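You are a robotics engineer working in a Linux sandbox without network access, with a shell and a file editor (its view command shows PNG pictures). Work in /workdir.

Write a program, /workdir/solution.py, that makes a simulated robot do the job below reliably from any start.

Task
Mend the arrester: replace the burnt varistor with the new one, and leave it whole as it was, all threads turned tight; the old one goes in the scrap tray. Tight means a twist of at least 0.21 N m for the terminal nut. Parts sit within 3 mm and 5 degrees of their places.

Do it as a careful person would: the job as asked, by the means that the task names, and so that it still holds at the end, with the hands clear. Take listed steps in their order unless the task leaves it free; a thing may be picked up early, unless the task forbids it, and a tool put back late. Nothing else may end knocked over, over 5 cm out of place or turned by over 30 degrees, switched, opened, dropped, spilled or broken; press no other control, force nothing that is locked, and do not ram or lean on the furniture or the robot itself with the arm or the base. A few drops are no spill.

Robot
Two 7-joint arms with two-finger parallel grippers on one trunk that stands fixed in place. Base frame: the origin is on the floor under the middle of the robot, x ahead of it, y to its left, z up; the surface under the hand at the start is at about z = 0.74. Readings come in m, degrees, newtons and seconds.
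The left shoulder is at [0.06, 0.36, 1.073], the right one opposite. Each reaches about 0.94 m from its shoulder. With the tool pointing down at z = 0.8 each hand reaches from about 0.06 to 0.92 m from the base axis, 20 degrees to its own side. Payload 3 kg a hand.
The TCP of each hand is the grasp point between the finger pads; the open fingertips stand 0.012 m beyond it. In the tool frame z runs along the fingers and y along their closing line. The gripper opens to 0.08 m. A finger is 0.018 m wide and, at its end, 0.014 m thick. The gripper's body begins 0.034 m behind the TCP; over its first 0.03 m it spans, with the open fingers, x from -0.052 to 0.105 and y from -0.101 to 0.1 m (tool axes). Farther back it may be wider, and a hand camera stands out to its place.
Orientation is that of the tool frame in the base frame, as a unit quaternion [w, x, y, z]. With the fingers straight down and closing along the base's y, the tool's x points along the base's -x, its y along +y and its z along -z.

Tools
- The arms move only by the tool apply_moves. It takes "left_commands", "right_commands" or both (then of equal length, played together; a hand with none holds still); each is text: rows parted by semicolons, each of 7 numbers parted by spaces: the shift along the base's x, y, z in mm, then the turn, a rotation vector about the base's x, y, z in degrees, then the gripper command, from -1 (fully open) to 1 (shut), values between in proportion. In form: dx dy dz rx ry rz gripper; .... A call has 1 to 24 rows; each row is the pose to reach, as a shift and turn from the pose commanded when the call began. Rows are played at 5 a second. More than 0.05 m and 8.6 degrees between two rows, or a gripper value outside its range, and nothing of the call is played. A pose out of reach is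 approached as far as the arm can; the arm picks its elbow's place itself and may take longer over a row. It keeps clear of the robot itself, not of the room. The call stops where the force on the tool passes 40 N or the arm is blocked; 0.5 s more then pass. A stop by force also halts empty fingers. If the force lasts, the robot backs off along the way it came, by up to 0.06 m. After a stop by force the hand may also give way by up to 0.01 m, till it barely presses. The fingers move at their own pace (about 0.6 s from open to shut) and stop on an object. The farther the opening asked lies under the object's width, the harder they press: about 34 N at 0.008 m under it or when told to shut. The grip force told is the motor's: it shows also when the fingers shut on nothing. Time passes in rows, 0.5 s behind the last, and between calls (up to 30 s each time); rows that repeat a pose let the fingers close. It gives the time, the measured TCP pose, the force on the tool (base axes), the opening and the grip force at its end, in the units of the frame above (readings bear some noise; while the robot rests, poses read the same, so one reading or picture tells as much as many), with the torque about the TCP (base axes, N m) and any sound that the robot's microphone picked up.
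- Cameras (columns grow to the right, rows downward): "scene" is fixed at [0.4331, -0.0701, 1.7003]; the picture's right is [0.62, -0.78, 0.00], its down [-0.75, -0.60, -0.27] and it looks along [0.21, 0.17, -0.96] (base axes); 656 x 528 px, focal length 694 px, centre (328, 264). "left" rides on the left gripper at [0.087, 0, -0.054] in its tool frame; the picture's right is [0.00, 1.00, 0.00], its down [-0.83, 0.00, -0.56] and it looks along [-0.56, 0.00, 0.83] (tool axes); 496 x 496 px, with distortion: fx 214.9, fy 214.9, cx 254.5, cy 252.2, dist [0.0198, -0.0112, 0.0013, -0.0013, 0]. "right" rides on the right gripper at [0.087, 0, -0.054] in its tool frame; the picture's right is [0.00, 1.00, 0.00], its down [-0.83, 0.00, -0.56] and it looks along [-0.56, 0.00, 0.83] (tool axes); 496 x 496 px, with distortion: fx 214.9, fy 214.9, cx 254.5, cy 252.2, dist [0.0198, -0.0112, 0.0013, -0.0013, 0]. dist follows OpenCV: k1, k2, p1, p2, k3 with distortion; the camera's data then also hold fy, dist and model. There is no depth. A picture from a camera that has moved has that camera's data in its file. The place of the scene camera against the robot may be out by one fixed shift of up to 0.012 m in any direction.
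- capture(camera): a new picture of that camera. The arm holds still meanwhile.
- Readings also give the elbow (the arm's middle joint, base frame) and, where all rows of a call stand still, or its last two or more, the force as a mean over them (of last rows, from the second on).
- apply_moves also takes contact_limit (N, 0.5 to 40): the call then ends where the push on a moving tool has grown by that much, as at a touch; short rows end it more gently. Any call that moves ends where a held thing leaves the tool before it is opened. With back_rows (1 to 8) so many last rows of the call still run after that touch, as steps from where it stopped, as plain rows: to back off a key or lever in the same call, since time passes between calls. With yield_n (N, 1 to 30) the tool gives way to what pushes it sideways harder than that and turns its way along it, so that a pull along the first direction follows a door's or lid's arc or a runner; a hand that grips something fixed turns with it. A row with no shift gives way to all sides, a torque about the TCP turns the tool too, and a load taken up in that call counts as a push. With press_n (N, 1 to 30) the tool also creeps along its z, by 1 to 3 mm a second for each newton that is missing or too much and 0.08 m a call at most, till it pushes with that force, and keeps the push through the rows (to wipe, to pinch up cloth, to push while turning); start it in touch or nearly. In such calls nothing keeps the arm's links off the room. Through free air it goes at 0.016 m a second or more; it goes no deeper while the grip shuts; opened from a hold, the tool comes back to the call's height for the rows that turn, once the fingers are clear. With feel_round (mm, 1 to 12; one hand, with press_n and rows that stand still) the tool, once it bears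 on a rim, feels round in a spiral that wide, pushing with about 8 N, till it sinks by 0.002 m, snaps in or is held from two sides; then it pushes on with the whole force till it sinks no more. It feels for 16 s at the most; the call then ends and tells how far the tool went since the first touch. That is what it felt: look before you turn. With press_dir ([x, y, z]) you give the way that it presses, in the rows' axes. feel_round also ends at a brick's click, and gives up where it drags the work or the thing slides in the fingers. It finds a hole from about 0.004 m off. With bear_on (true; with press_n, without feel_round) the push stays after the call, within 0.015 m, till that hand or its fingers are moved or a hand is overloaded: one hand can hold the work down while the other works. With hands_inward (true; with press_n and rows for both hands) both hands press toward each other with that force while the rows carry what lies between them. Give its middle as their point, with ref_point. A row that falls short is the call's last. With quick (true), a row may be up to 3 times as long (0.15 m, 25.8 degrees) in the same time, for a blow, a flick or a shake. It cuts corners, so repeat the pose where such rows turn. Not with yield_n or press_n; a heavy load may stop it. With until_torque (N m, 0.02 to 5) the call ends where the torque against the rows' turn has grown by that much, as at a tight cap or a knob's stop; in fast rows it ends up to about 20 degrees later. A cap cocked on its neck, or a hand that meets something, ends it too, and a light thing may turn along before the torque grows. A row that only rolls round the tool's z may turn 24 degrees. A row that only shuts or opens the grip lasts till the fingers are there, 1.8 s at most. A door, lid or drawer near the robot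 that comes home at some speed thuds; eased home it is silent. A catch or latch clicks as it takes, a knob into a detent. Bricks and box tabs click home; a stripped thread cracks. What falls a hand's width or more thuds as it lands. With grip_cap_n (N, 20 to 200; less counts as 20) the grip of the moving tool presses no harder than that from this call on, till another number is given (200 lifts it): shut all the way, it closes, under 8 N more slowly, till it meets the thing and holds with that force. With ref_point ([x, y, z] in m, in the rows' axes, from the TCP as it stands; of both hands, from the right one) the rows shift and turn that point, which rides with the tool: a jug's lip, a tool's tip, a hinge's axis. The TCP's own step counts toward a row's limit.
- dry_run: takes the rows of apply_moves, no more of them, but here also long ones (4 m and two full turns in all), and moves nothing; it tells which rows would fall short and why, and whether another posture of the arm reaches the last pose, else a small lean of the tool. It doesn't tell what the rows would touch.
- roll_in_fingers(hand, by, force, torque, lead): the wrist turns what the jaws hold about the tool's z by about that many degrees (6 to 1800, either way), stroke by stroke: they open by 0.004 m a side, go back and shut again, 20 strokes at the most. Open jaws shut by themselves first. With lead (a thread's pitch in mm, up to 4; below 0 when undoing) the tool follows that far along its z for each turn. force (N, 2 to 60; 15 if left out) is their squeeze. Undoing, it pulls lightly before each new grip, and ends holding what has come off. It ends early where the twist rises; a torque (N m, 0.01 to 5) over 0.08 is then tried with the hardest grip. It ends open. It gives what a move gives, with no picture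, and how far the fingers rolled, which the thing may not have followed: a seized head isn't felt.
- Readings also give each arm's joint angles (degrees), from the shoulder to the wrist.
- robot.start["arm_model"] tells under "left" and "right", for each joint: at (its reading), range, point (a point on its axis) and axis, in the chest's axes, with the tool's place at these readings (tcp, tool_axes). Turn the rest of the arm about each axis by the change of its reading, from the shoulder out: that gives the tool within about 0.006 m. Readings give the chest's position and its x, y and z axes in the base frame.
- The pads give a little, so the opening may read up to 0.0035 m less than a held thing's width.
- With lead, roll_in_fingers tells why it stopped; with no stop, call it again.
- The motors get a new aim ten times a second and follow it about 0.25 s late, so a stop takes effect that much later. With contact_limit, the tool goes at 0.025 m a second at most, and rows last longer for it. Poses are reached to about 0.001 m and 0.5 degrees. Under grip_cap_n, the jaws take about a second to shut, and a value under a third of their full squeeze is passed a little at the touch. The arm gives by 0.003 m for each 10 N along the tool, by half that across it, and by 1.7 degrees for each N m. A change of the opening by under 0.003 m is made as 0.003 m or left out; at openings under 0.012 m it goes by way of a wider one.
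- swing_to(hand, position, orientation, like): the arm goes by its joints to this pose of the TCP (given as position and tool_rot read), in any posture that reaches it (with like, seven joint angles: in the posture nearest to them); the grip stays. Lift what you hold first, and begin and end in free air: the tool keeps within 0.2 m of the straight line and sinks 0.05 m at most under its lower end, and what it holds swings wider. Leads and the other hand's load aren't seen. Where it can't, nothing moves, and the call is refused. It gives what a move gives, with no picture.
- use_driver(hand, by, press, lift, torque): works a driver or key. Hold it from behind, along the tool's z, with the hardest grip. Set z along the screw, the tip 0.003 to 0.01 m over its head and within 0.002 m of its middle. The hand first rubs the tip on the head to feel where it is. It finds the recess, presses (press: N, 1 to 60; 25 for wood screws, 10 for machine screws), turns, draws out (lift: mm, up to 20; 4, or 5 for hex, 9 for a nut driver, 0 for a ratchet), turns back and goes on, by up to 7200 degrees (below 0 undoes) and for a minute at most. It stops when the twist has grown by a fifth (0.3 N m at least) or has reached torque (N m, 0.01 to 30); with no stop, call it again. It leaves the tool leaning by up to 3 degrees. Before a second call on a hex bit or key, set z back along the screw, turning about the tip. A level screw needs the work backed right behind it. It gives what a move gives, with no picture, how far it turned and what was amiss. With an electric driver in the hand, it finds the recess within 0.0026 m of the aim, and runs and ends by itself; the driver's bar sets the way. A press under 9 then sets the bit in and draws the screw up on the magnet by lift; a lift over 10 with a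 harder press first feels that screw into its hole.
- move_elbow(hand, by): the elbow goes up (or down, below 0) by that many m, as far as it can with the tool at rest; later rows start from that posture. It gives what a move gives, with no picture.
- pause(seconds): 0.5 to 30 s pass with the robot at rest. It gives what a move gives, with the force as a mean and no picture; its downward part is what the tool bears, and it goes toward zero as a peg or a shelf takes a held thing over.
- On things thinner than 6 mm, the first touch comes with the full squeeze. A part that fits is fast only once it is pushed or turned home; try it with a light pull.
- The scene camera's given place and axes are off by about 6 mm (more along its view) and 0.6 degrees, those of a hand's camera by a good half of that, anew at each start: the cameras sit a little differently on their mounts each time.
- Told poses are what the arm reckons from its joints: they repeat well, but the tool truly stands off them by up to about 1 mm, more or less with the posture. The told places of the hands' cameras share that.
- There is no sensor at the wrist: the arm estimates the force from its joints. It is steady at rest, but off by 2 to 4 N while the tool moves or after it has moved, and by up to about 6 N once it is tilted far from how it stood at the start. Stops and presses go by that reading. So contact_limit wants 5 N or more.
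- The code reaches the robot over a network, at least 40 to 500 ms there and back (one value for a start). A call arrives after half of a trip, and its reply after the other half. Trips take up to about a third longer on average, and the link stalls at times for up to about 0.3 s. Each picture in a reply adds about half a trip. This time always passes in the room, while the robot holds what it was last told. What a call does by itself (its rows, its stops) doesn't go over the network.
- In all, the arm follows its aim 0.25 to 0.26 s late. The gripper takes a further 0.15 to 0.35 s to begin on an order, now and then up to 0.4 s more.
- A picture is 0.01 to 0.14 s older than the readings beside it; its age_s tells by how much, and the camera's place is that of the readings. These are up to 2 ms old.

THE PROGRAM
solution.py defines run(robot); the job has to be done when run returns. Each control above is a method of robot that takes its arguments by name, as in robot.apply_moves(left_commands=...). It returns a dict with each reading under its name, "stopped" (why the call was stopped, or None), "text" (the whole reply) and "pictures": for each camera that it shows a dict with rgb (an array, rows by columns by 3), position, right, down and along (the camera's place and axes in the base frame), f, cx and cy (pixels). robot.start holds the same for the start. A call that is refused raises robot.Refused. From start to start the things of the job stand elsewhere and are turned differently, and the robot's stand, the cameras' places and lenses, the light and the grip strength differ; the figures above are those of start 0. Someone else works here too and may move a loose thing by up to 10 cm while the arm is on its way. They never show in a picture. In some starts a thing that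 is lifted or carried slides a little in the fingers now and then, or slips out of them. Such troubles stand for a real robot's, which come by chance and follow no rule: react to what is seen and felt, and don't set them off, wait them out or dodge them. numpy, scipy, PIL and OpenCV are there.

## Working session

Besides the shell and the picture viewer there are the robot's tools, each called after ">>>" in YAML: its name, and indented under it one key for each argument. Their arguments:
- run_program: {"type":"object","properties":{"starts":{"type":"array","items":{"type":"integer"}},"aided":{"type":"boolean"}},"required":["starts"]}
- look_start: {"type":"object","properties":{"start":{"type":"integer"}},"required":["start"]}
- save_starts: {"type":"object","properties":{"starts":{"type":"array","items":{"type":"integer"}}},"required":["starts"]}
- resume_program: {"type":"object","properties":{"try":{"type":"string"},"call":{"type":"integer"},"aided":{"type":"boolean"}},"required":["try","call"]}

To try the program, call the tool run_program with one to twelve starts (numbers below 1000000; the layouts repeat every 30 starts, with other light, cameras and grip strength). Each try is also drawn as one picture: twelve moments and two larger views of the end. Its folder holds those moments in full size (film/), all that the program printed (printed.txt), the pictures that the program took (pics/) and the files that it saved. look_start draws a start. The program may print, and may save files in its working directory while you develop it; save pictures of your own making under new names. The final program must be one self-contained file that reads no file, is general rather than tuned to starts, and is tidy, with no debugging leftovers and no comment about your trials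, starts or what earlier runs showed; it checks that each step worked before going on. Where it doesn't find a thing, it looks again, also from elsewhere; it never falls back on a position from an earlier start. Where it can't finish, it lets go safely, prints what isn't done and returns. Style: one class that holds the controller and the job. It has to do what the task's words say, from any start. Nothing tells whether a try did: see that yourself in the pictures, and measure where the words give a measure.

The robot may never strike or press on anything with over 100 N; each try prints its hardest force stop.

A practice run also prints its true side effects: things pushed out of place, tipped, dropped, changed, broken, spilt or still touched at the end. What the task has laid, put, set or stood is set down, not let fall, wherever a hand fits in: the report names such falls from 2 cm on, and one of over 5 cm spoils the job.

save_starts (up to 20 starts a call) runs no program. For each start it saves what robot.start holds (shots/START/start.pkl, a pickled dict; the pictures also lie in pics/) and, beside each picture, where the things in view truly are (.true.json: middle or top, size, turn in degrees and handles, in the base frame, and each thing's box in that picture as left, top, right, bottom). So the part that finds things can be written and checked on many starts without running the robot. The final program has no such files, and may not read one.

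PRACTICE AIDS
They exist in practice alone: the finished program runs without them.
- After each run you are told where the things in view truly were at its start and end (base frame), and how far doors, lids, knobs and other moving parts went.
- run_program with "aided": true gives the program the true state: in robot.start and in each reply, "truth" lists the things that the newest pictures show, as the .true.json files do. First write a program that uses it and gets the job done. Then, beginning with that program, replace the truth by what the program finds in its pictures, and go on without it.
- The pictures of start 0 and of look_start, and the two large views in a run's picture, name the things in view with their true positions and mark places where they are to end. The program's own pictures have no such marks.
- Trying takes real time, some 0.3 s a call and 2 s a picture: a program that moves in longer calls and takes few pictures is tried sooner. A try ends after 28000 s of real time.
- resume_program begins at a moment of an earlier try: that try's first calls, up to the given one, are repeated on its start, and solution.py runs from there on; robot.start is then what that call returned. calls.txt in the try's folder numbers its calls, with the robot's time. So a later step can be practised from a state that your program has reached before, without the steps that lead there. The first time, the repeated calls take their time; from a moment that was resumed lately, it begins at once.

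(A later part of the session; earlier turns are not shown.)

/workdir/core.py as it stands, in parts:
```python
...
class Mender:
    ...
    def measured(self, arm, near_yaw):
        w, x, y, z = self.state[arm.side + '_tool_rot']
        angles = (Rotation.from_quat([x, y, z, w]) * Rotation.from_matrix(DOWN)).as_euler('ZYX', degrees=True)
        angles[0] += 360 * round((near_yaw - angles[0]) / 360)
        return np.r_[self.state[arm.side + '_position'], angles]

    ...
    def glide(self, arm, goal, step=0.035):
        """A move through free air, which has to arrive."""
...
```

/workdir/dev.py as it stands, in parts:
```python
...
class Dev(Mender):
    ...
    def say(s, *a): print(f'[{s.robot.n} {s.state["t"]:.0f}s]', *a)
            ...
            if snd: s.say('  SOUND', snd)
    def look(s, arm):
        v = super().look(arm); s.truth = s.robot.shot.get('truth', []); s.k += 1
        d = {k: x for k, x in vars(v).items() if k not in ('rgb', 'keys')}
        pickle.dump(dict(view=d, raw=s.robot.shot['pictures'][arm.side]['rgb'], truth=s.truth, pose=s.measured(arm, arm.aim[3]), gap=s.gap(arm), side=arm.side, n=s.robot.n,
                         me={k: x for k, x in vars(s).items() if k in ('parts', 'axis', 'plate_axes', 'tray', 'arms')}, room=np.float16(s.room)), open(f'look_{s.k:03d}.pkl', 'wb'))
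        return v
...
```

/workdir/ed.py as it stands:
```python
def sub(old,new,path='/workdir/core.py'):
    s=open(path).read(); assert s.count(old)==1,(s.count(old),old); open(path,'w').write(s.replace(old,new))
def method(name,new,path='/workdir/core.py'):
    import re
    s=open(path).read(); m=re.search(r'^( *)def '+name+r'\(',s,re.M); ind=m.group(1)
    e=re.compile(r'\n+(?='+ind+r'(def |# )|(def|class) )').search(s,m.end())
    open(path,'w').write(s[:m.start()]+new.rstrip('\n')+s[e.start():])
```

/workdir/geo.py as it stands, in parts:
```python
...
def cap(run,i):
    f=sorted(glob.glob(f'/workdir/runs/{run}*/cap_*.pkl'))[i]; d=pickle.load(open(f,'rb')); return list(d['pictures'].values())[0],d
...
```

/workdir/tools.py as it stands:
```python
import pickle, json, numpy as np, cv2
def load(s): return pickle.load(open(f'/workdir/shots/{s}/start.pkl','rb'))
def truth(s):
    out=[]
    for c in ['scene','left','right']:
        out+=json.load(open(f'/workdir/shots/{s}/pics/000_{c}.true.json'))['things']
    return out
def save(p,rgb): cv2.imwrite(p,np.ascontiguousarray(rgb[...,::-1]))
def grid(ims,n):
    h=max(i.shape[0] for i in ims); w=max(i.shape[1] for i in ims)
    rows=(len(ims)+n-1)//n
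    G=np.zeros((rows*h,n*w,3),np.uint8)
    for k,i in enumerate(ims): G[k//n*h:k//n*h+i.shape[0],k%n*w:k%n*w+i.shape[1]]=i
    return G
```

>>> run_program:
  starts: [1,6,7,14,19,24]
  aided: true

```text
start 1: the program ran to its end; ended at 288 s after 177 calls; force stops 0; side effects: none; picture: runs/015_start1/film.png
truly, at the start (base frame, m): varistor middle [0.77, 0.05, 0.751], turned -35.0 degrees; arrester housing middle [0.7, -0.02, 0.815], turned -90.0 degrees; terminal nut middle [0.7, -0.02, 0.876], turned -90.0 degrees; scrap tray top [0.708, -0.22, 0.743], turned -129.0 degrees; spark guard middle [0.72, 0.415, 0.824], turned -90.0 degrees; dome nut middle [0.58, 0.38, 0.752], turned -90.0 degrees; dome nut middle [0.58, 0.455, 0.752], turned -90.0 degrees
truly, at the end (base frame, m): varistor middle [0.7, -0.02, 0.783], turned -90.0 degrees; varistor middle [0.7, -0.02, 0.805], turned -90.0 degrees; varistor middle [0.77, 0.05, 0.751], turned -35.0 degrees; varistor middle [0.59, 0.06, 0.751], turned -80.0 degrees; arrester housing middle [0.59, -0.1, 0.791], turned -60.0 degrees; terminal nut middle [0.66, 0.11, 0.749], turned -109.0 degrees; burnt varistor middle [0.715, -0.213, 0.754], turned -69.0 degrees; scrap tray top [0.708, -0.219, 0.743], turned -129.0 degrees; connecting cup middle [0.62, -0.42, 0.757], turned -98.0 degrees; connecting cup middle [0.62, -0.5, 0.757], turned -70.0 degrees; spark guard middle [0.72, 0.415, 0.824], turned -90.0 degrees; connecting cup middle [0.62, -0.58, 0.757], turned -90.0 degrees
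Trying again: the left hand did not get where it was sent.
Trying again: the nut slipped out of the fingers.
Trying again: the left hand did not get where it was sent.
Trying again: the left hand did not get where it was sent.
Trying again: the left hand did not get where it was sent.
Trying again: the left hand did not get where it was sent.
Trying again: the left hand did not get where it was sent.
Trying again: the left hand did not get where it was sent.
Trying again: the left hand did not get where it was sent.
Trying again: the left hand did not get where it was sent.
Trying again: the left hand did not get where it was sent.
Trying again: the left hand did not get where it was sent.
Trying again: the left hand did not get where it was sent.
Trying again: the left hand did not get where it was sent.
Giving up: the new varistor does not get to the arrester. Not done: fit the new varistor, close the arrester, tighten the nut.

start 6: the program ran to its end; ended at 466 s after 298 calls; force stops 0; side effects: none; picture: runs/015_start6/film.png
truly, at the start (base frame, m): varistor middle [0.471, 0.041, 0.751], turned -76.0 degrees; arrester housing middle [0.55, 0.03, 0.815], turned -90.0 degrees; terminal nut middle [0.55, 0.03, 0.876], turned -90.0 degrees; scrap tray top [0.593, -0.141, 0.743], turned -99.0 degrees; blue capacitor middle [0.64, -0.37, 0.787], turned -102.0 degrees; tail resistor middle [0.555, -0.37, 0.787], turned -75.0 degrees; spark guard middle [0.57, 0.465, 0.824], turned -90.0 degrees; support insulator middle [0.64, -0.45, 0.787], turned -82.0 degrees; scrap tray middle [0.593, -0.141, 0.757], turned -99.0 degrees; leaflet middle [0.782, -0.039, 0.873], turned -86.0 degrees; connecting cup middle [0.47, -0.37, 0.757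], turned -98.0 degrees; connecting cup middle [0.555, -0.45, 0.757], turned -105.0 degrees; yellow capacitor middle [0.64, -0.53, 0.787], turned -95.0 degrees; connecting cup middle [0.47, -0.45, 0.757], turned -70.0 degrees; dome nut middle [0.43, 0.43, 0.752], turned -90.0 degrees; connecting cup middle [0.555, -0.53, 0.757], turned -80.0 degrees
truly, at the end (base frame, m): arrester housing middle [0.55, 0.029, 0.815], turned -91.0 degrees; terminal nut middle [0.55, 0.03, 0.876], turned 150.0 degrees; burnt varistor middle [0.598, -0.14, 0.754], turned 66.0 degrees; scrap tray top [0.593, -0.141, 0.743], turned -99.0 degrees; spark guard middle [0.57, 0.465, 0.824], turned -90.0 degrees; dome nut middle [0.43, 0.43, 0.752], turned -90.0 degrees; dome nut middle [0.43, 0.505, 0.752], turned -90.0 degrees; connecting cup middle [0.47, -0.45, 0.757], turned -70.0 degrees; tail resistor middle [0.555, -0.37, 0.787], turned -75.0 degrees; connecting cup middle [0.47, -0.37, 0.757], turned -98.0 degrees; connecting cup middle [0.47, -0.53, 0.757], turned -90.0 degrees; connecting cup middle [0.555, -0.45, 0.757], turned -105.0 degrees; connecting cup middle [0.555, -0.53, 0.757], turned -80.0 degrees; support insulator middle [0.64, -0.45, 0.787], turned -82.0 degrees; blue capacitor middle [0.64, -0.37, 0.787], turned -102.0 degrees; yellow capacitor middle [0.64, -0.53, 0.787], turned -95.0 degrees
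Trying again: the fingers met something over the new varistor.
Trying again: the fingers met something over the new varistor.
Trying again: the fingers met something over the new varistor.
The arrester is mended.

start 7: the program ran to its end; ended at 537 s after 335 calls; force stops 0; side effects: none; picture: runs/015_start7/film.png
truly, at the start (base frame, m): varistor middle [0.551, 0.124, 0.751], turned -71.0 degrees; arrester housing middle [0.5, -0.02, 0.815], turned -90.0 degrees; terminal nut middle [0.5, -0.02, 0.876], turned -90.0 degrees; scrap tray top [0.423, -0.168, 0.743], turned -104.0 degrees; tail resistor middle [0.505, -0.42, 0.787], turned -75.0 degrees; blue capacitor middle [0.59, -0.42, 0.787], turned -102.0 degrees; spark guard middle [0.52, 0.415, 0.824], turned -90.0 degrees; leaflet middle [0.745, -0.131, 0.873], turned -81.0 degrees; support insulator middle [0.59, -0.5, 0.787], turned -82.0 degrees; scrap tray middle [0.423, -0.168, 0.757], turned -104.0 degrees; connecting cup middle [0.42, -0.42, 0.757], turned -98.0 degrees; connecting cup middle [0.505, -0.5, 0.757], turned -105.0 degrees; dome nut middle [0.38, 0.38, 0.752], turned -90.0 degrees; connecting cup middle [0.42, -0.5, 0.757], turned -70.0 degrees
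truly, at the end (base frame, m): arrester housing middle [0.5, -0.02, 0.815], turned -90.0 degrees; terminal nut middle [0.5, -0.02, 0.876], turned -164.0 degrees; burnt varistor middle [0.418, -0.171, 0.754], turned -120.0 degrees; scrap tray top [0.423, -0.168, 0.743], turned -104.0 degrees; spark guard middle [0.52, 0.415, 0.824], turned -90.0 degrees; tail resistor middle [0.505, -0.42, 0.787], turned -75.0 degrees; connecting cup middle [0.42, -0.42, 0.757], turned -98.0 degrees; connecting cup middle [0.42, -0.5, 0.757], turned -70.0 degrees; dome nut middle [0.38, 0.38, 0.752], turned -90.0 degrees; connecting cup middle [0.505, -0.5, 0.757], turned -105.0 degrees; blue capacitor middle [0.59, -0.42, 0.787], turned -102.0 degrees; support insulator middle [0.59, -0.5, 0.787], turned -82.0 degrees; connecting cup middle [0.42, -0.58, 0.757], turned -90.0 degrees; connecting cup middle [0.505, -0.58, 0.757], turned -80.0 degrees; yellow capacitor middle [0.59, -0.58, 0.787], turned -95.0 degrees
The arrester is mended.

start 14: the program ran to its end; ended at 429 s after 264 calls; force stops 2, the hardest at 48 N; side effects: none; picture: runs/015_start14/film.png
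truly, at the start (base frame, m): varistor middle [0.401, 0.118, 0.751], turned -7.0 degrees; arrester housing middle [0.5, 0.18, 0.815], turned -90.0 degrees; terminal nut middle [0.5, 0.18, 0.876], turned -90.0 degrees; scrap tray top [0.51, -0.044, 0.743], turned -82.0 degrees; spark guard middle [0.52, 0.615, 0.824], turned -90.0 degrees; tail resistor middle [0.505, -0.22, 0.787], turned -75.0 degrees; blue capacitor middle [0.59, -0.22, 0.787], turned -102.0 degrees; scrap tray middle [0.51, -0.044, 0.757], turned -82.0 degrees; dome nut middle [0.38, 0.58, 0.752], turned -90.0 degrees; support insulator middle [0.59, -0.3, 0.787], turned -82.0 degrees; connecting cup middle [0.42, -0.22, 0.757], turned -98.0 degrees; leaflet middle [0.78, 0.194, 0.873], turned -75.0 degrees; connecting cup middle [0.505, -0.3, 0.757], turned -105.0 degrees
truly, at the end (base frame, m): varistor middle [0.5, 0.18, 0.827], turned -4.0 degrees; arrester housing middle [0.5, 0.18, 0.815], turned -90.0 degrees; terminal nut middle [0.5, 0.18, 0.883], turned 70.0 degrees; burnt varistor middle [0.505, -0.042, 0.754], turned -100.0 degrees; scrap tray top [0.51, -0.043, 0.743], turned -82.0 degrees; spark guard middle [0.52, 0.615, 0.824], turned -90.0 degrees; connecting cup middle [0.42, -0.38, 0.757], turned -90.0 degrees; dome nut middle [0.38, 0.58, 0.752], turned -90.0 degrees; connecting cup middle [0.505, -0.38, 0.757], turned -80.0 degrees; yellow capacitor middle [0.59, -0.38, 0.787], turned -95.0 degrees; connecting cup middle [0.42, -0.3, 0.757], turned -70.0 degrees; connecting cup middle [0.505, -0.3, 0.757], turned -105.0 degrees; support insulator middle [0.59, -0.3, 0.787], turned -82.0 degrees; dome nut middle [0.38, 0.655, 0.752], turned -90.0 degrees; tail resistor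 middle [0.505, -0.22, 0.787], turned -75.0 degrees; connecting cup middle [0.42, -0.22, 0.757], turned -98.0 degrees
Trying again: the nut was not where it seemed to be.
Trying again: the right hand did not get where it was sent.
Trying again: the right hand did not get where it was sent.
Trying again: the right hand did not get where it was sent.
Trying again: the nut slipped out of the fingers.
Trying again: the right hand did not get where it was sent.
Trying again: the nut slipped out of the fingers.
Trying again: the right hand did not get where it was sent.
Trying again: the right hand did not get where it was sent.
Trying again: the right hand did not get where it was sent.
Trying again: the nut slipped out of the fingers.
Giving up: the nut does not get to the arrester. Not done: tighten the nut.

start 19: the program ran to its end; ended at 403 s after 253 calls; force stops 0; side effects: none; picture: runs/015_start19/film.png
truly, at the start (base frame, m): varistor middle [0.625, 0.23, 0.751], turned 62.0 degrees; arrester housing middle [0.6, 0.08, 0.815], turned -90.0 degrees; terminal nut middle [0.6, 0.08, 0.876], turned -90.0 degrees; scrap tray top [0.638, -0.08, 0.743], turned -107.0 degrees; spark guard middle [0.62, 0.515, 0.824], turned -90.0 degrees; scrap tray middle [0.638, -0.08, 0.757], turned -107.0 degrees; leaflet middle [0.846, -0.01, 0.873], turned -91.0 degrees; blue capacitor middle [0.69, -0.32, 0.787], turned -102.0 degrees; tail resistor middle [0.605, -0.32, 0.787], turned -75.0 degrees; dome nut middle [0.48, 0.48, 0.752], turned -90.0 degrees; connecting cup middle [0.52, -0.32, 0.757], turned -98.0 degrees; support insulator middle [0.69, -0.4, 0.787], turned -82.0 degrees
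truly, at the end (base frame, m): arrester housing middle [0.6, 0.08, 0.815], turned -89.0 degrees; terminal nut middle [0.6, 0.08, 0.876], turned 180.0 degrees; burnt varistor middle [0.635, -0.077, 0.754], turned 100.0 degrees; scrap tray top [0.639, -0.08, 0.743], turned -107.0 degrees; dome nut middle [0.48, 0.48, 0.752], turned -90.0 degrees; connecting cup middle [0.52, -0.48, 0.757], turned -90.0 degrees; connecting cup middle [0.52, -0.4, 0.757], turned -70.0 degrees; connecting cup middle [0.52, -0.32, 0.757], turned -98.0 degrees; tail resistor middle [0.605, -0.32, 0.787], turned -75.0 degrees; connecting cup middle [0.605, -0.48, 0.757], turned -80.0 degrees; connecting cup middle [0.605, -0.4, 0.757], turned -105.0 degrees; yellow capacitor middle [0.69, -0.48, 0.787], turned -95.0 degrees; support insulator middle [0.69, -0.4, 0.787], turned -82.0 degrees
The arrester is mended.

start 24: the program ran to its end; ended at 515 s after 297 calls; force stops 0; side effects: none; picture: runs/015_start24/film.png
truly, at the start (base frame, m): varistor middle [0.702, 0.223, 0.751], turned -19.0 degrees; arrester housing middle [0.65, 0.13, 0.815], turned -90.0 degrees; terminal nut middle [0.65, 0.13, 0.876], turned -90.0 degrees; scrap tray top [0.602, -0.066, 0.743], turned -109.0 degrees; spark guard middle [0.67, 0.565, 0.824], turned -90.0 degrees; leaflet middle [0.869, 0.22, 0.873], turned -93.0 degrees; dome nut middle [0.53, 0.53, 0.752], turned -90.0 degrees; tail resistor middle [0.655, -0.27, 0.787], turned -75.0 degrees; connecting cup middle [0.57, -0.27, 0.757], turned -98.0 degrees; scrap tray middle [0.602, -0.066, 0.757], turned -109.0 degrees; dome nut middle [0.53, 0.605, 0.752], turned -90.0 degrees
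truly, at the end (base frame, m): arrester housing middle [0.65, 0.129, 0.815], turned -90.0 degrees; terminal nut middle [0.65, 0.13, 0.876], turned 106.0 degrees; burnt varistor middle [0.606, -0.066, 0.754], turned -80.0 degrees; scrap tray top [0.602, -0.066, 0.743], turned -109.0 degrees; dome nut middle [0.53, 0.53, 0.752], turned -90.0 degrees; connecting cup middle [0.57, -0.43, 0.757], turned -90.0 degrees; spark guard middle [0.67, 0.565, 0.824], turned -90.0 degrees; connecting cup middle [0.57, -0.35, 0.757], turned -70.0 degrees; dome nut middle [0.53, 0.605, 0.752], turned -90.0 degrees; connecting cup middle [0.57, -0.27, 0.757], turned -98.0 degrees
Trying again: the fingers met something over the new varistor.
Trying again: the varistor slipped out of the fingers.
The arrester is mended.
```

```bash
cd /workdir
cat > lg.sh <<'E'
#!/bin/bash
cat /workdir/runs/$1_start$2/log.txt | sed 's/stopped in row//; s/(left hand)://; s/(right hand)://; s/; the commanded pose is now the measured one/ M/; s/contact_limit/cl/; s/  */ /g; s/axis \[0. 0. 1.\] //' | cut -c1-${3:-170}
E
chmod +x lg.sh; python - <<'E'
from ed import *
sub("    def look(s, arm):","""    def glide(s, arm, goal, *a):
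        try: super().glide(arm, goal, *a)
        except LookupError as e:
            if 'did not get' in str(e): s.say('  GLIDE', (goal*[1000,1000,1000,1,1,1]).round(1), 'miss', ((s.measured(arm, goal[3])-goal)*[1000,1000,1000,1,1,1]).round(1), s.state[arm.side+'_joint angles'], s.state['text'][:150].replace('\\n','|'))
            raise
    def look(s, arm):""",'/workdir/dev.py')
E
./lg.sh 015 1 | grep -v "grasp left nut" | head -24; echo; ./lg.sh 015 1 | tail -8; echo; ./lg.sh 015 14 | grep -v "grasp .* nut" | head -14;  echo; ./lg.sh 015 6 | grep -B4 "met something" | head -12; ./lg.sh 015 24 | grep -B4 -A3 "met something\|slipped"
```

```text
[9 11s] sighting#3 nut [ 0.69 -0.02] 0.94
[9 11s] tray#3 True [ 0.71 -0.22] [0.708, -0.22, 0.757]
[21 26s] calibrate left nut [ 0.7 -0.02 0.87] share 0.84 mount [ 87.5 1.6 -52.9] yaw -0.005519287988147065 err [-0.2 -0.4 0. ] tilt 0 yaw -90.0
[21 26s] sighting#7 new varistor [0.77 0.05] 0.75
[21 26s] == carry nut arrester -> table
[25 31s] play {'cl': 7} [ 699.3 -20.7 880.9 -215.7 0. 0.1] F [-0.7, -0.7, 0.9] Mz 0.22 gap 0.051 
[28 38s] play {'cl': 7} [700.1 -20.2 882.1 64.2 -0.3 -0. ] F [0.0, -1.4, -0.9] Mz 0.04 gap 0.031 3 touch; line
[34 50s] play {'cl': 7} [700.2 -19.8 883.1 64.2 -0.1 -0.1] F [0.0, -0.6, 0.6] Mz 0.01 gap 0.0311 3 touch; line
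[40 62s] play {'cl': 7} [700.1 -20.2 884.1 64.1 -0.1 -0.1] F [0.5, -1.5, -0.4] Mz 0.09 gap 0.031 3 touch; line
[46 74s] play {'cl': 7} [699.8 -19.6 885.2 64.4 0.1 -0.1] F [4.5, -1.0, -6.1] Mz -0.05 gap 0.0314 
Trying again: the left hand did not get where it was sent.
[47 75s] == carry nut hand -> table
[48 76s] play {} [699.3 -20.3 913.8 64.2 0.1 -0.1] F [1.4, -2.3, -1.3] Mz 0.14 gap 0.0 1 the held thing left the tool M
Trying again: the nut slipped out of the fingers.
[52 79s] on rod#8 nut 4.4 score 0.99 err [-0.2 -0.4 -5. ] tilt 0 yaw -50.0
[52 79s] == carry nut rod -> table
[56 87s] play {'cl': 7} [ 699.7 -19.9 885.4 -215.7 -0.1 0.3] F [-0.8, -0.8, 0.9] Mz 0.16 gap 0.0515 
[59 94s] play {'cl': 7} [699.9 -20.1 886.6 64.2 -0.1 0.1] F [-0.8, -1.5, -0.6] Mz 0.12 gap 0.0311 3 touch; line
[65 105s] play {'cl': 7} [699.8 -20.1 887.4 64.2 -0.1 0.2] F [-1.4, -1.6, -0.8] Mz 0.14 gap 0.0311 3 touch; line
[71 117s] play {'cl': 7} [699.9 -20.1 889. 64.3 -0.1 0.1] F [-0.4, -0.4, -1.7] Mz 0.05 gap 0.031 3 touch; line
[77 129s] play {'cl': 7} [699.9 -19.8 895.1 64.3 0. 0.2] F [-0.5, -1.1, -2.3] Mz 0.14 gap 0.0312 
[81 138s] play {'cl': 6} [660.5 109.7 753.4 -35.6 -0.1 0.1] F [0.7, -1.4, 0.4] Mz 0.21 gap 0.0313 5 touch; line
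[84 140s] measure#9 nut True [659.5 110.3 749. ] score 0.89 err [-0.5 0.3 0. ] tilt 0 yaw -109.0
[84 140s] == carry housing arrester -> table

Trying again: the left hand did not get where it was sent.
[172 280s] == carry new varistor table -> arrester
Trying again: the left hand did not get where it was sent.
[173 280s] == carry new varistor table -> arrester
Trying again: the left hand did not get where it was sent.
[174 281s] == carry new varistor table -> arrester
Trying again: the left hand did not get where it was sent.
Giving up: the new varistor does not get to the arrester. Not done: fit the new varistor, close the arrester, tighten the nut.

[9 12s] sighting#3 nut [ 0.56 -0.31] 0.98
[9 12s] tray#3 True [ 0.51 -0.04] [0.51, -0.044, 0.757]
[21 31s] calibrate right nut [ 0.56 -0.31 0.87] share 0.17 mount [ 86.8 0.7 -53. ] yaw 0.010052284943176327 err [ 55. -492.5 0. ] tilt 0 yaw -90.0
Trying again: the nut was not where it seemed to be.
[28 42s] sighting#10 nut [0.5 0.19] 0.89
[28 42s] tray#10 True [ 0.51 -0.04] [0.51, -0.044, 0.757]
[41 62s] calibrate right nut [0.5 0.18 0.87] share 0.84 mount [ 84.4 -1.5 -47.3] yaw 0.005625142464962447 err [-0.3 0.4 0. ] tilt 0 yaw -90.0
[41 62s] sighting#14 new varistor [0.4 0.12] 0.99
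[41 62s] == carry nut arrester -> table
[45 68s] play {'cl': 7} [499.5 179.9 880.5 -44.3 -0.1 0. ] F [0.9, -2.2, -0.4] Mz 0.15 gap 0.051 
[48 75s] play {'cl': 7} [499.5 180.3 881.8 235.9 0.4 -0. ] F [0.0, -2.6, -0.6] Mz 0.13 gap 0.0313 3 touch; line
[54 87s] play {'cl': 7} [499.8 180.3 883.7 236.1 0.5 -0.1] F [0.3, -1.7, -0.7] Mz -0.08 gap 0.031 3 touch; line
[60 99s] play {'cl': 7} [499.4 180.1 884.4 235.9 0.3 -0.1] F [0.3, -2.2, -1.3] Mz 0.12 gap 0.0313 3 touch; line
[66 111s] play {'cl': 7} [500. 180.7 885.7 236.1 0.2 -0. ] F [0.0, -1.1, -0.3] Mz 0.09 gap 0.0313 3 touch; line

[120 190s] measure#13 burnt varistor True [ 597.8 -139.8 754. ] score 0.88 err [-0.2 0.2 0. ] tilt 0 yaw 66.0
[120 190s] == carry new varistor table -> arrester
[125 197s] measure#14 new varistor True [470.8 40.4 751. ] score 0.94 err [-0.2 -0.6 0. ] tilt 0 yaw -76.0
[128 201s] play {'cl': 7} [471.5 40.2 768.2 -9.3 -0.3 -0.4] F [1.7, 1.0, 1.3] Mz -0.11 gap 0.0556 6 touch; line
Trying again: the fingers met something over the new varistor.
--
[137 214s] sighting#17 new varistor [0.47 0.04] 0.77
[137 214s] == carry new varistor table -> arrester
[141 221s] measure#18 new varistor True [470.5 40.5 751. ] score 0.93 err [-0.5 -0.5 0. ] tilt 0 yaw -76.0
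[144 225s] play {'cl': 7} [470.7 41. 767.4 -0.1 0.1 -0.2] F [0.6, 1.2, 0.3] Mz 0.03 gap 0.0556 7 touch; line
Trying again: the fingers met something over the new varistor.
--
[121 208s] measure#13 burnt varistor True [605.9 -66.1 754. ] score 0.76 err [-0.1 -0.1 0. ] tilt 0 yaw -80.0
[121 208s] == carry new varistor table -> arrester
[126 217s] measure#14 new varistor True [701.9 223.4 751. ] score 0.91 err [-0.1 0.4 0. ] tilt 0 yaw -19.0
[129 222s] play {'cl': 7} [701.2 223.5 763.2 13.8 0.2 -0.1] F [0.6, -3.3, 0.9] Mz -0.09 gap 0.0562 7 touch; line
Trying again: the fingers met something over the new varistor.
[138 236s] tray#17 True [ 0.61 -0.06] [0.602, -0.066, 0.757]
[138 236s] sighting#17 new varistor [0.7 0.23] 0.89
[138 236s] == carry new varistor table -> arrester
--
[165 277s] measure#23 varistor True [660.3 301.6 751. ] score 0.66 err [0.3 1.6 0. ] tilt 0 yaw -70.0
[167 281s] grasp left varistor [ 660.2 301.6 755.9 -100.2 0.1 -0.1] gap 0.0297 N 35.9 F [0.7, -0.7, 0.9]
[170 286s] play {} [ 653.3 178.6 906.4 -100. 0.2 -0. ] F [0.7, -1.7, 0.1] Mz 0.12 gap 0.0 4 the held thing left the tool M
[170 286s] SOUND ['heard: thud']
Trying again: the varistor slipped out of the fingers.
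[179 299s] tray#26 True [ 0.61 -0.06] [0.602, -0.066, 0.757]
[179 299s] sighting#26 varistor [0.69 0.18] 0.55
[179 299s] == carry varistor table -> arrester
```

```bash
cd /workdir && ./lg.sh 015 24 | grep "measure\|met some" | head -9; ./lg.sh 015 6 | grep -A12 "== carry new" | grep "play\|grasp" | head -8; ./lg.sh 015 1 | grep -A5 -m1 "carry new"; ./lg.sh 015 14 | grep -B3 -A1 "did not get" | head -24; python - <<'E'
from geo import *
ims=[cv2.resize(cap('008',i)[0]['rgb'][::-1,::-1][60:460,90:410],None,fx=1.55,fy=1.55,interpolation=cv2.INTER_CUBIC) for i in range(4)]
save('v/a.png',grid(ims,4))
E
```

```text
[77 140s] measure#8 nut True [590. 250.2 749. ] score 0.74 err [-1. 1.2 0. ] tilt 0 yaw -119.0
[90 163s] measure#9 housing True [520.7 91.4 791.5] score 0.79 err [-0.3 -0.6 0.5] tilt 0 yaw -90.0
[106 185s] measure#11 varistor True [659.1 300.2 751. ] score 0.89 err [-0.9 0.2 0. ] tilt 0 yaw -70.0
[121 208s] measure#13 burnt varistor True [605.9 -66.1 754. ] score 0.76 err [-0.1 -0.1 0. ] tilt 0 yaw -80.0
[126 217s] measure#14 new varistor True [701.9 223.4 751. ] score 0.91 err [-0.1 0.4 0. ] tilt 0 yaw -19.0
Trying again: the fingers met something over the new varistor.
[142 246s] measure#18 new varistor True [702.2 223.1 751. ] score 0.83 err [0.2 0.1 0. ] tilt 0 yaw -19.0
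[146 251s] measure#19 new varistor True [701.9 224.1 751. ] score 0.68 err [-0.1 1.1 0. ] tilt 0 yaw -19.0
[161 272s] measure#22 varistor True [660. 301. 751.] score 0.75 err [-0. 1. 0.] tilt 0 yaw -70.0
[128 201s] play {'cl': 7} [471.5 40.2 768.2 -9.3 -0.3 -0.4] F [1.7, 1.0, 1.3] Mz -0.11 gap 0.0556 6 touch; line
[144 225s] play {'cl': 7} [470.7 41. 767.4 -0.1 0.1 -0.2] F [0.6, 1.2, 0.3] Mz 0.03 gap 0.0556 7 touch; line
[160 250s] play {'cl': 7} [471.5 40.8 765.5 -0.1 0.1 -0.3] F [0.0, 0.7, -0.6] Mz -0.03 gap 0.0556 7 touch; line
[176 274s] play {'cl': 7} [471.2 40.7 755.5 -0.1 0.2 0.1] F [-0.1, 1.1, 0.2] Mz 0.12 gap 0.0556 
[179 276s] grasp left new varistor [470.3 40.9 755.9 0.1 -0. -0. ] gap 0.0295 N 37.8 F [-0.1, 0.0, 0.5]
[184 285s] play {'cl': 7} [549.4 29. 843.6 0.2 -0.1 0.1] F [0.7, 0.9, -0.4] Mz 0.15 gap 0.0295 
[196 300s] play {'cl': 7} [ 589.4 160.6 756.3 -139.6 0. 0. ] F [-1.5, 0.9, 0.5] Mz 0.06 gap 0.0556 
[198 302s] grasp left varistor [ 589.8 160.1 756. -139.7 0. 0.1] gap 0.03 N 37.8 F [-1.7, 1.4, 0.4]
[160 258s] == carry new varistor table -> arrester
Trying again: the left hand did not get where it was sent.
[164 272s] == carry new varistor table -> arrester
Trying again: the left hand did not get where it was sent.
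[165 273s] == carry new varistor table -> arrester
Trying again: the left hand did not get where it was sent.
[221 363s] play {'cl': 6} [499.8 180. 889.4 235.9 0.1 0.1] F [2.1, -2.5, -0.2] Mz 0.16 gap 0.0316 4 touch; line
[222 367s] play {'press_n': 5} [500.3 180. 888.2 -44.3 -0.3 -0. ] F [-1.6, -6.0, 3.5] Mz 0.14 gap 0.0316 
[223 368s] play {'cl': 7} [500.3 180. 888.2 -44.3 -0.3 -0. ] F [0.6, -3.9, -7.0] Mz 0.1 gap 0.0316 
Trying again: the right hand did not get where it was sent.
[224 369s] == carry nut hand -> arrester
[225 370s] play {} [499.7 180. 894.7 -44.2 -0.4 0. ] F [3.5, -2.0, -2.7] Mz -0.03 gap 0.0313 1 the force on the tool passed its limit at 46 N (the readings are from after
Trying again: the right hand did not get where it was sent.
[225 370s] == carry nut hand -> arrester
Trying again: the right hand did not get where it was sent.
[226 371s] == carry nut hand -> arrester
--
[240 389s] play {'cl': 6} [499.6 180.6 890. 235.7 0.2 0.1] F [1.8, -3.2, 0.4] Mz 0.19 gap 0.0316 4 touch; line
[241 393s] play {'press_n': 5} [499.6 180.3 888.5 -44.4 -0. 0.3] F [0.2, -2.2, 2.7] Mz 0.05 gap 0.0316 
[242 394s] play {'cl': 7} [499.6 180.3 888.5 -44. -0. 0.3] F [1.6, 0.3, -5.6] Mz 0.03 gap 0.0316 
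Trying again: the right hand did not get where it was sent.
[243 395s] == carry nut hand -> arrester
--
[256 412s] play {'cl': 6} [499.8 180.3 889.4 235.7 0.3 -0.1] F [1.7, -0.9, -0.3] Mz 0.12 gap 0.0316 4 touch; line
[257 416s] play {'press_n': 5} [499.9 180.4 888.1 -44.6 0. 0.1] F [-0.8, -3.7, 4.5] Mz 0.13 gap 0.0316 
[258 417s] play {'cl': 7} [499.8 180.3 888.1 -44.3 0.1 -0. ] F [1.8, -0.7, -5.4] Mz 0.08 gap 0.0316 
Trying again: the right hand did not get where it was sent.
[259 418s] == carry nut hand -> arrester
[260 419s] play {} [500.1 179.7 895.9 -44.2 0.1 -0.1] F [1.3, -1.7, -4.3] Mz -0.03 gap 0.0313 1 the force on the tool passed its limit at 48 N (the readings are from afte
Trying again: the right hand did not get where it was sent.
```

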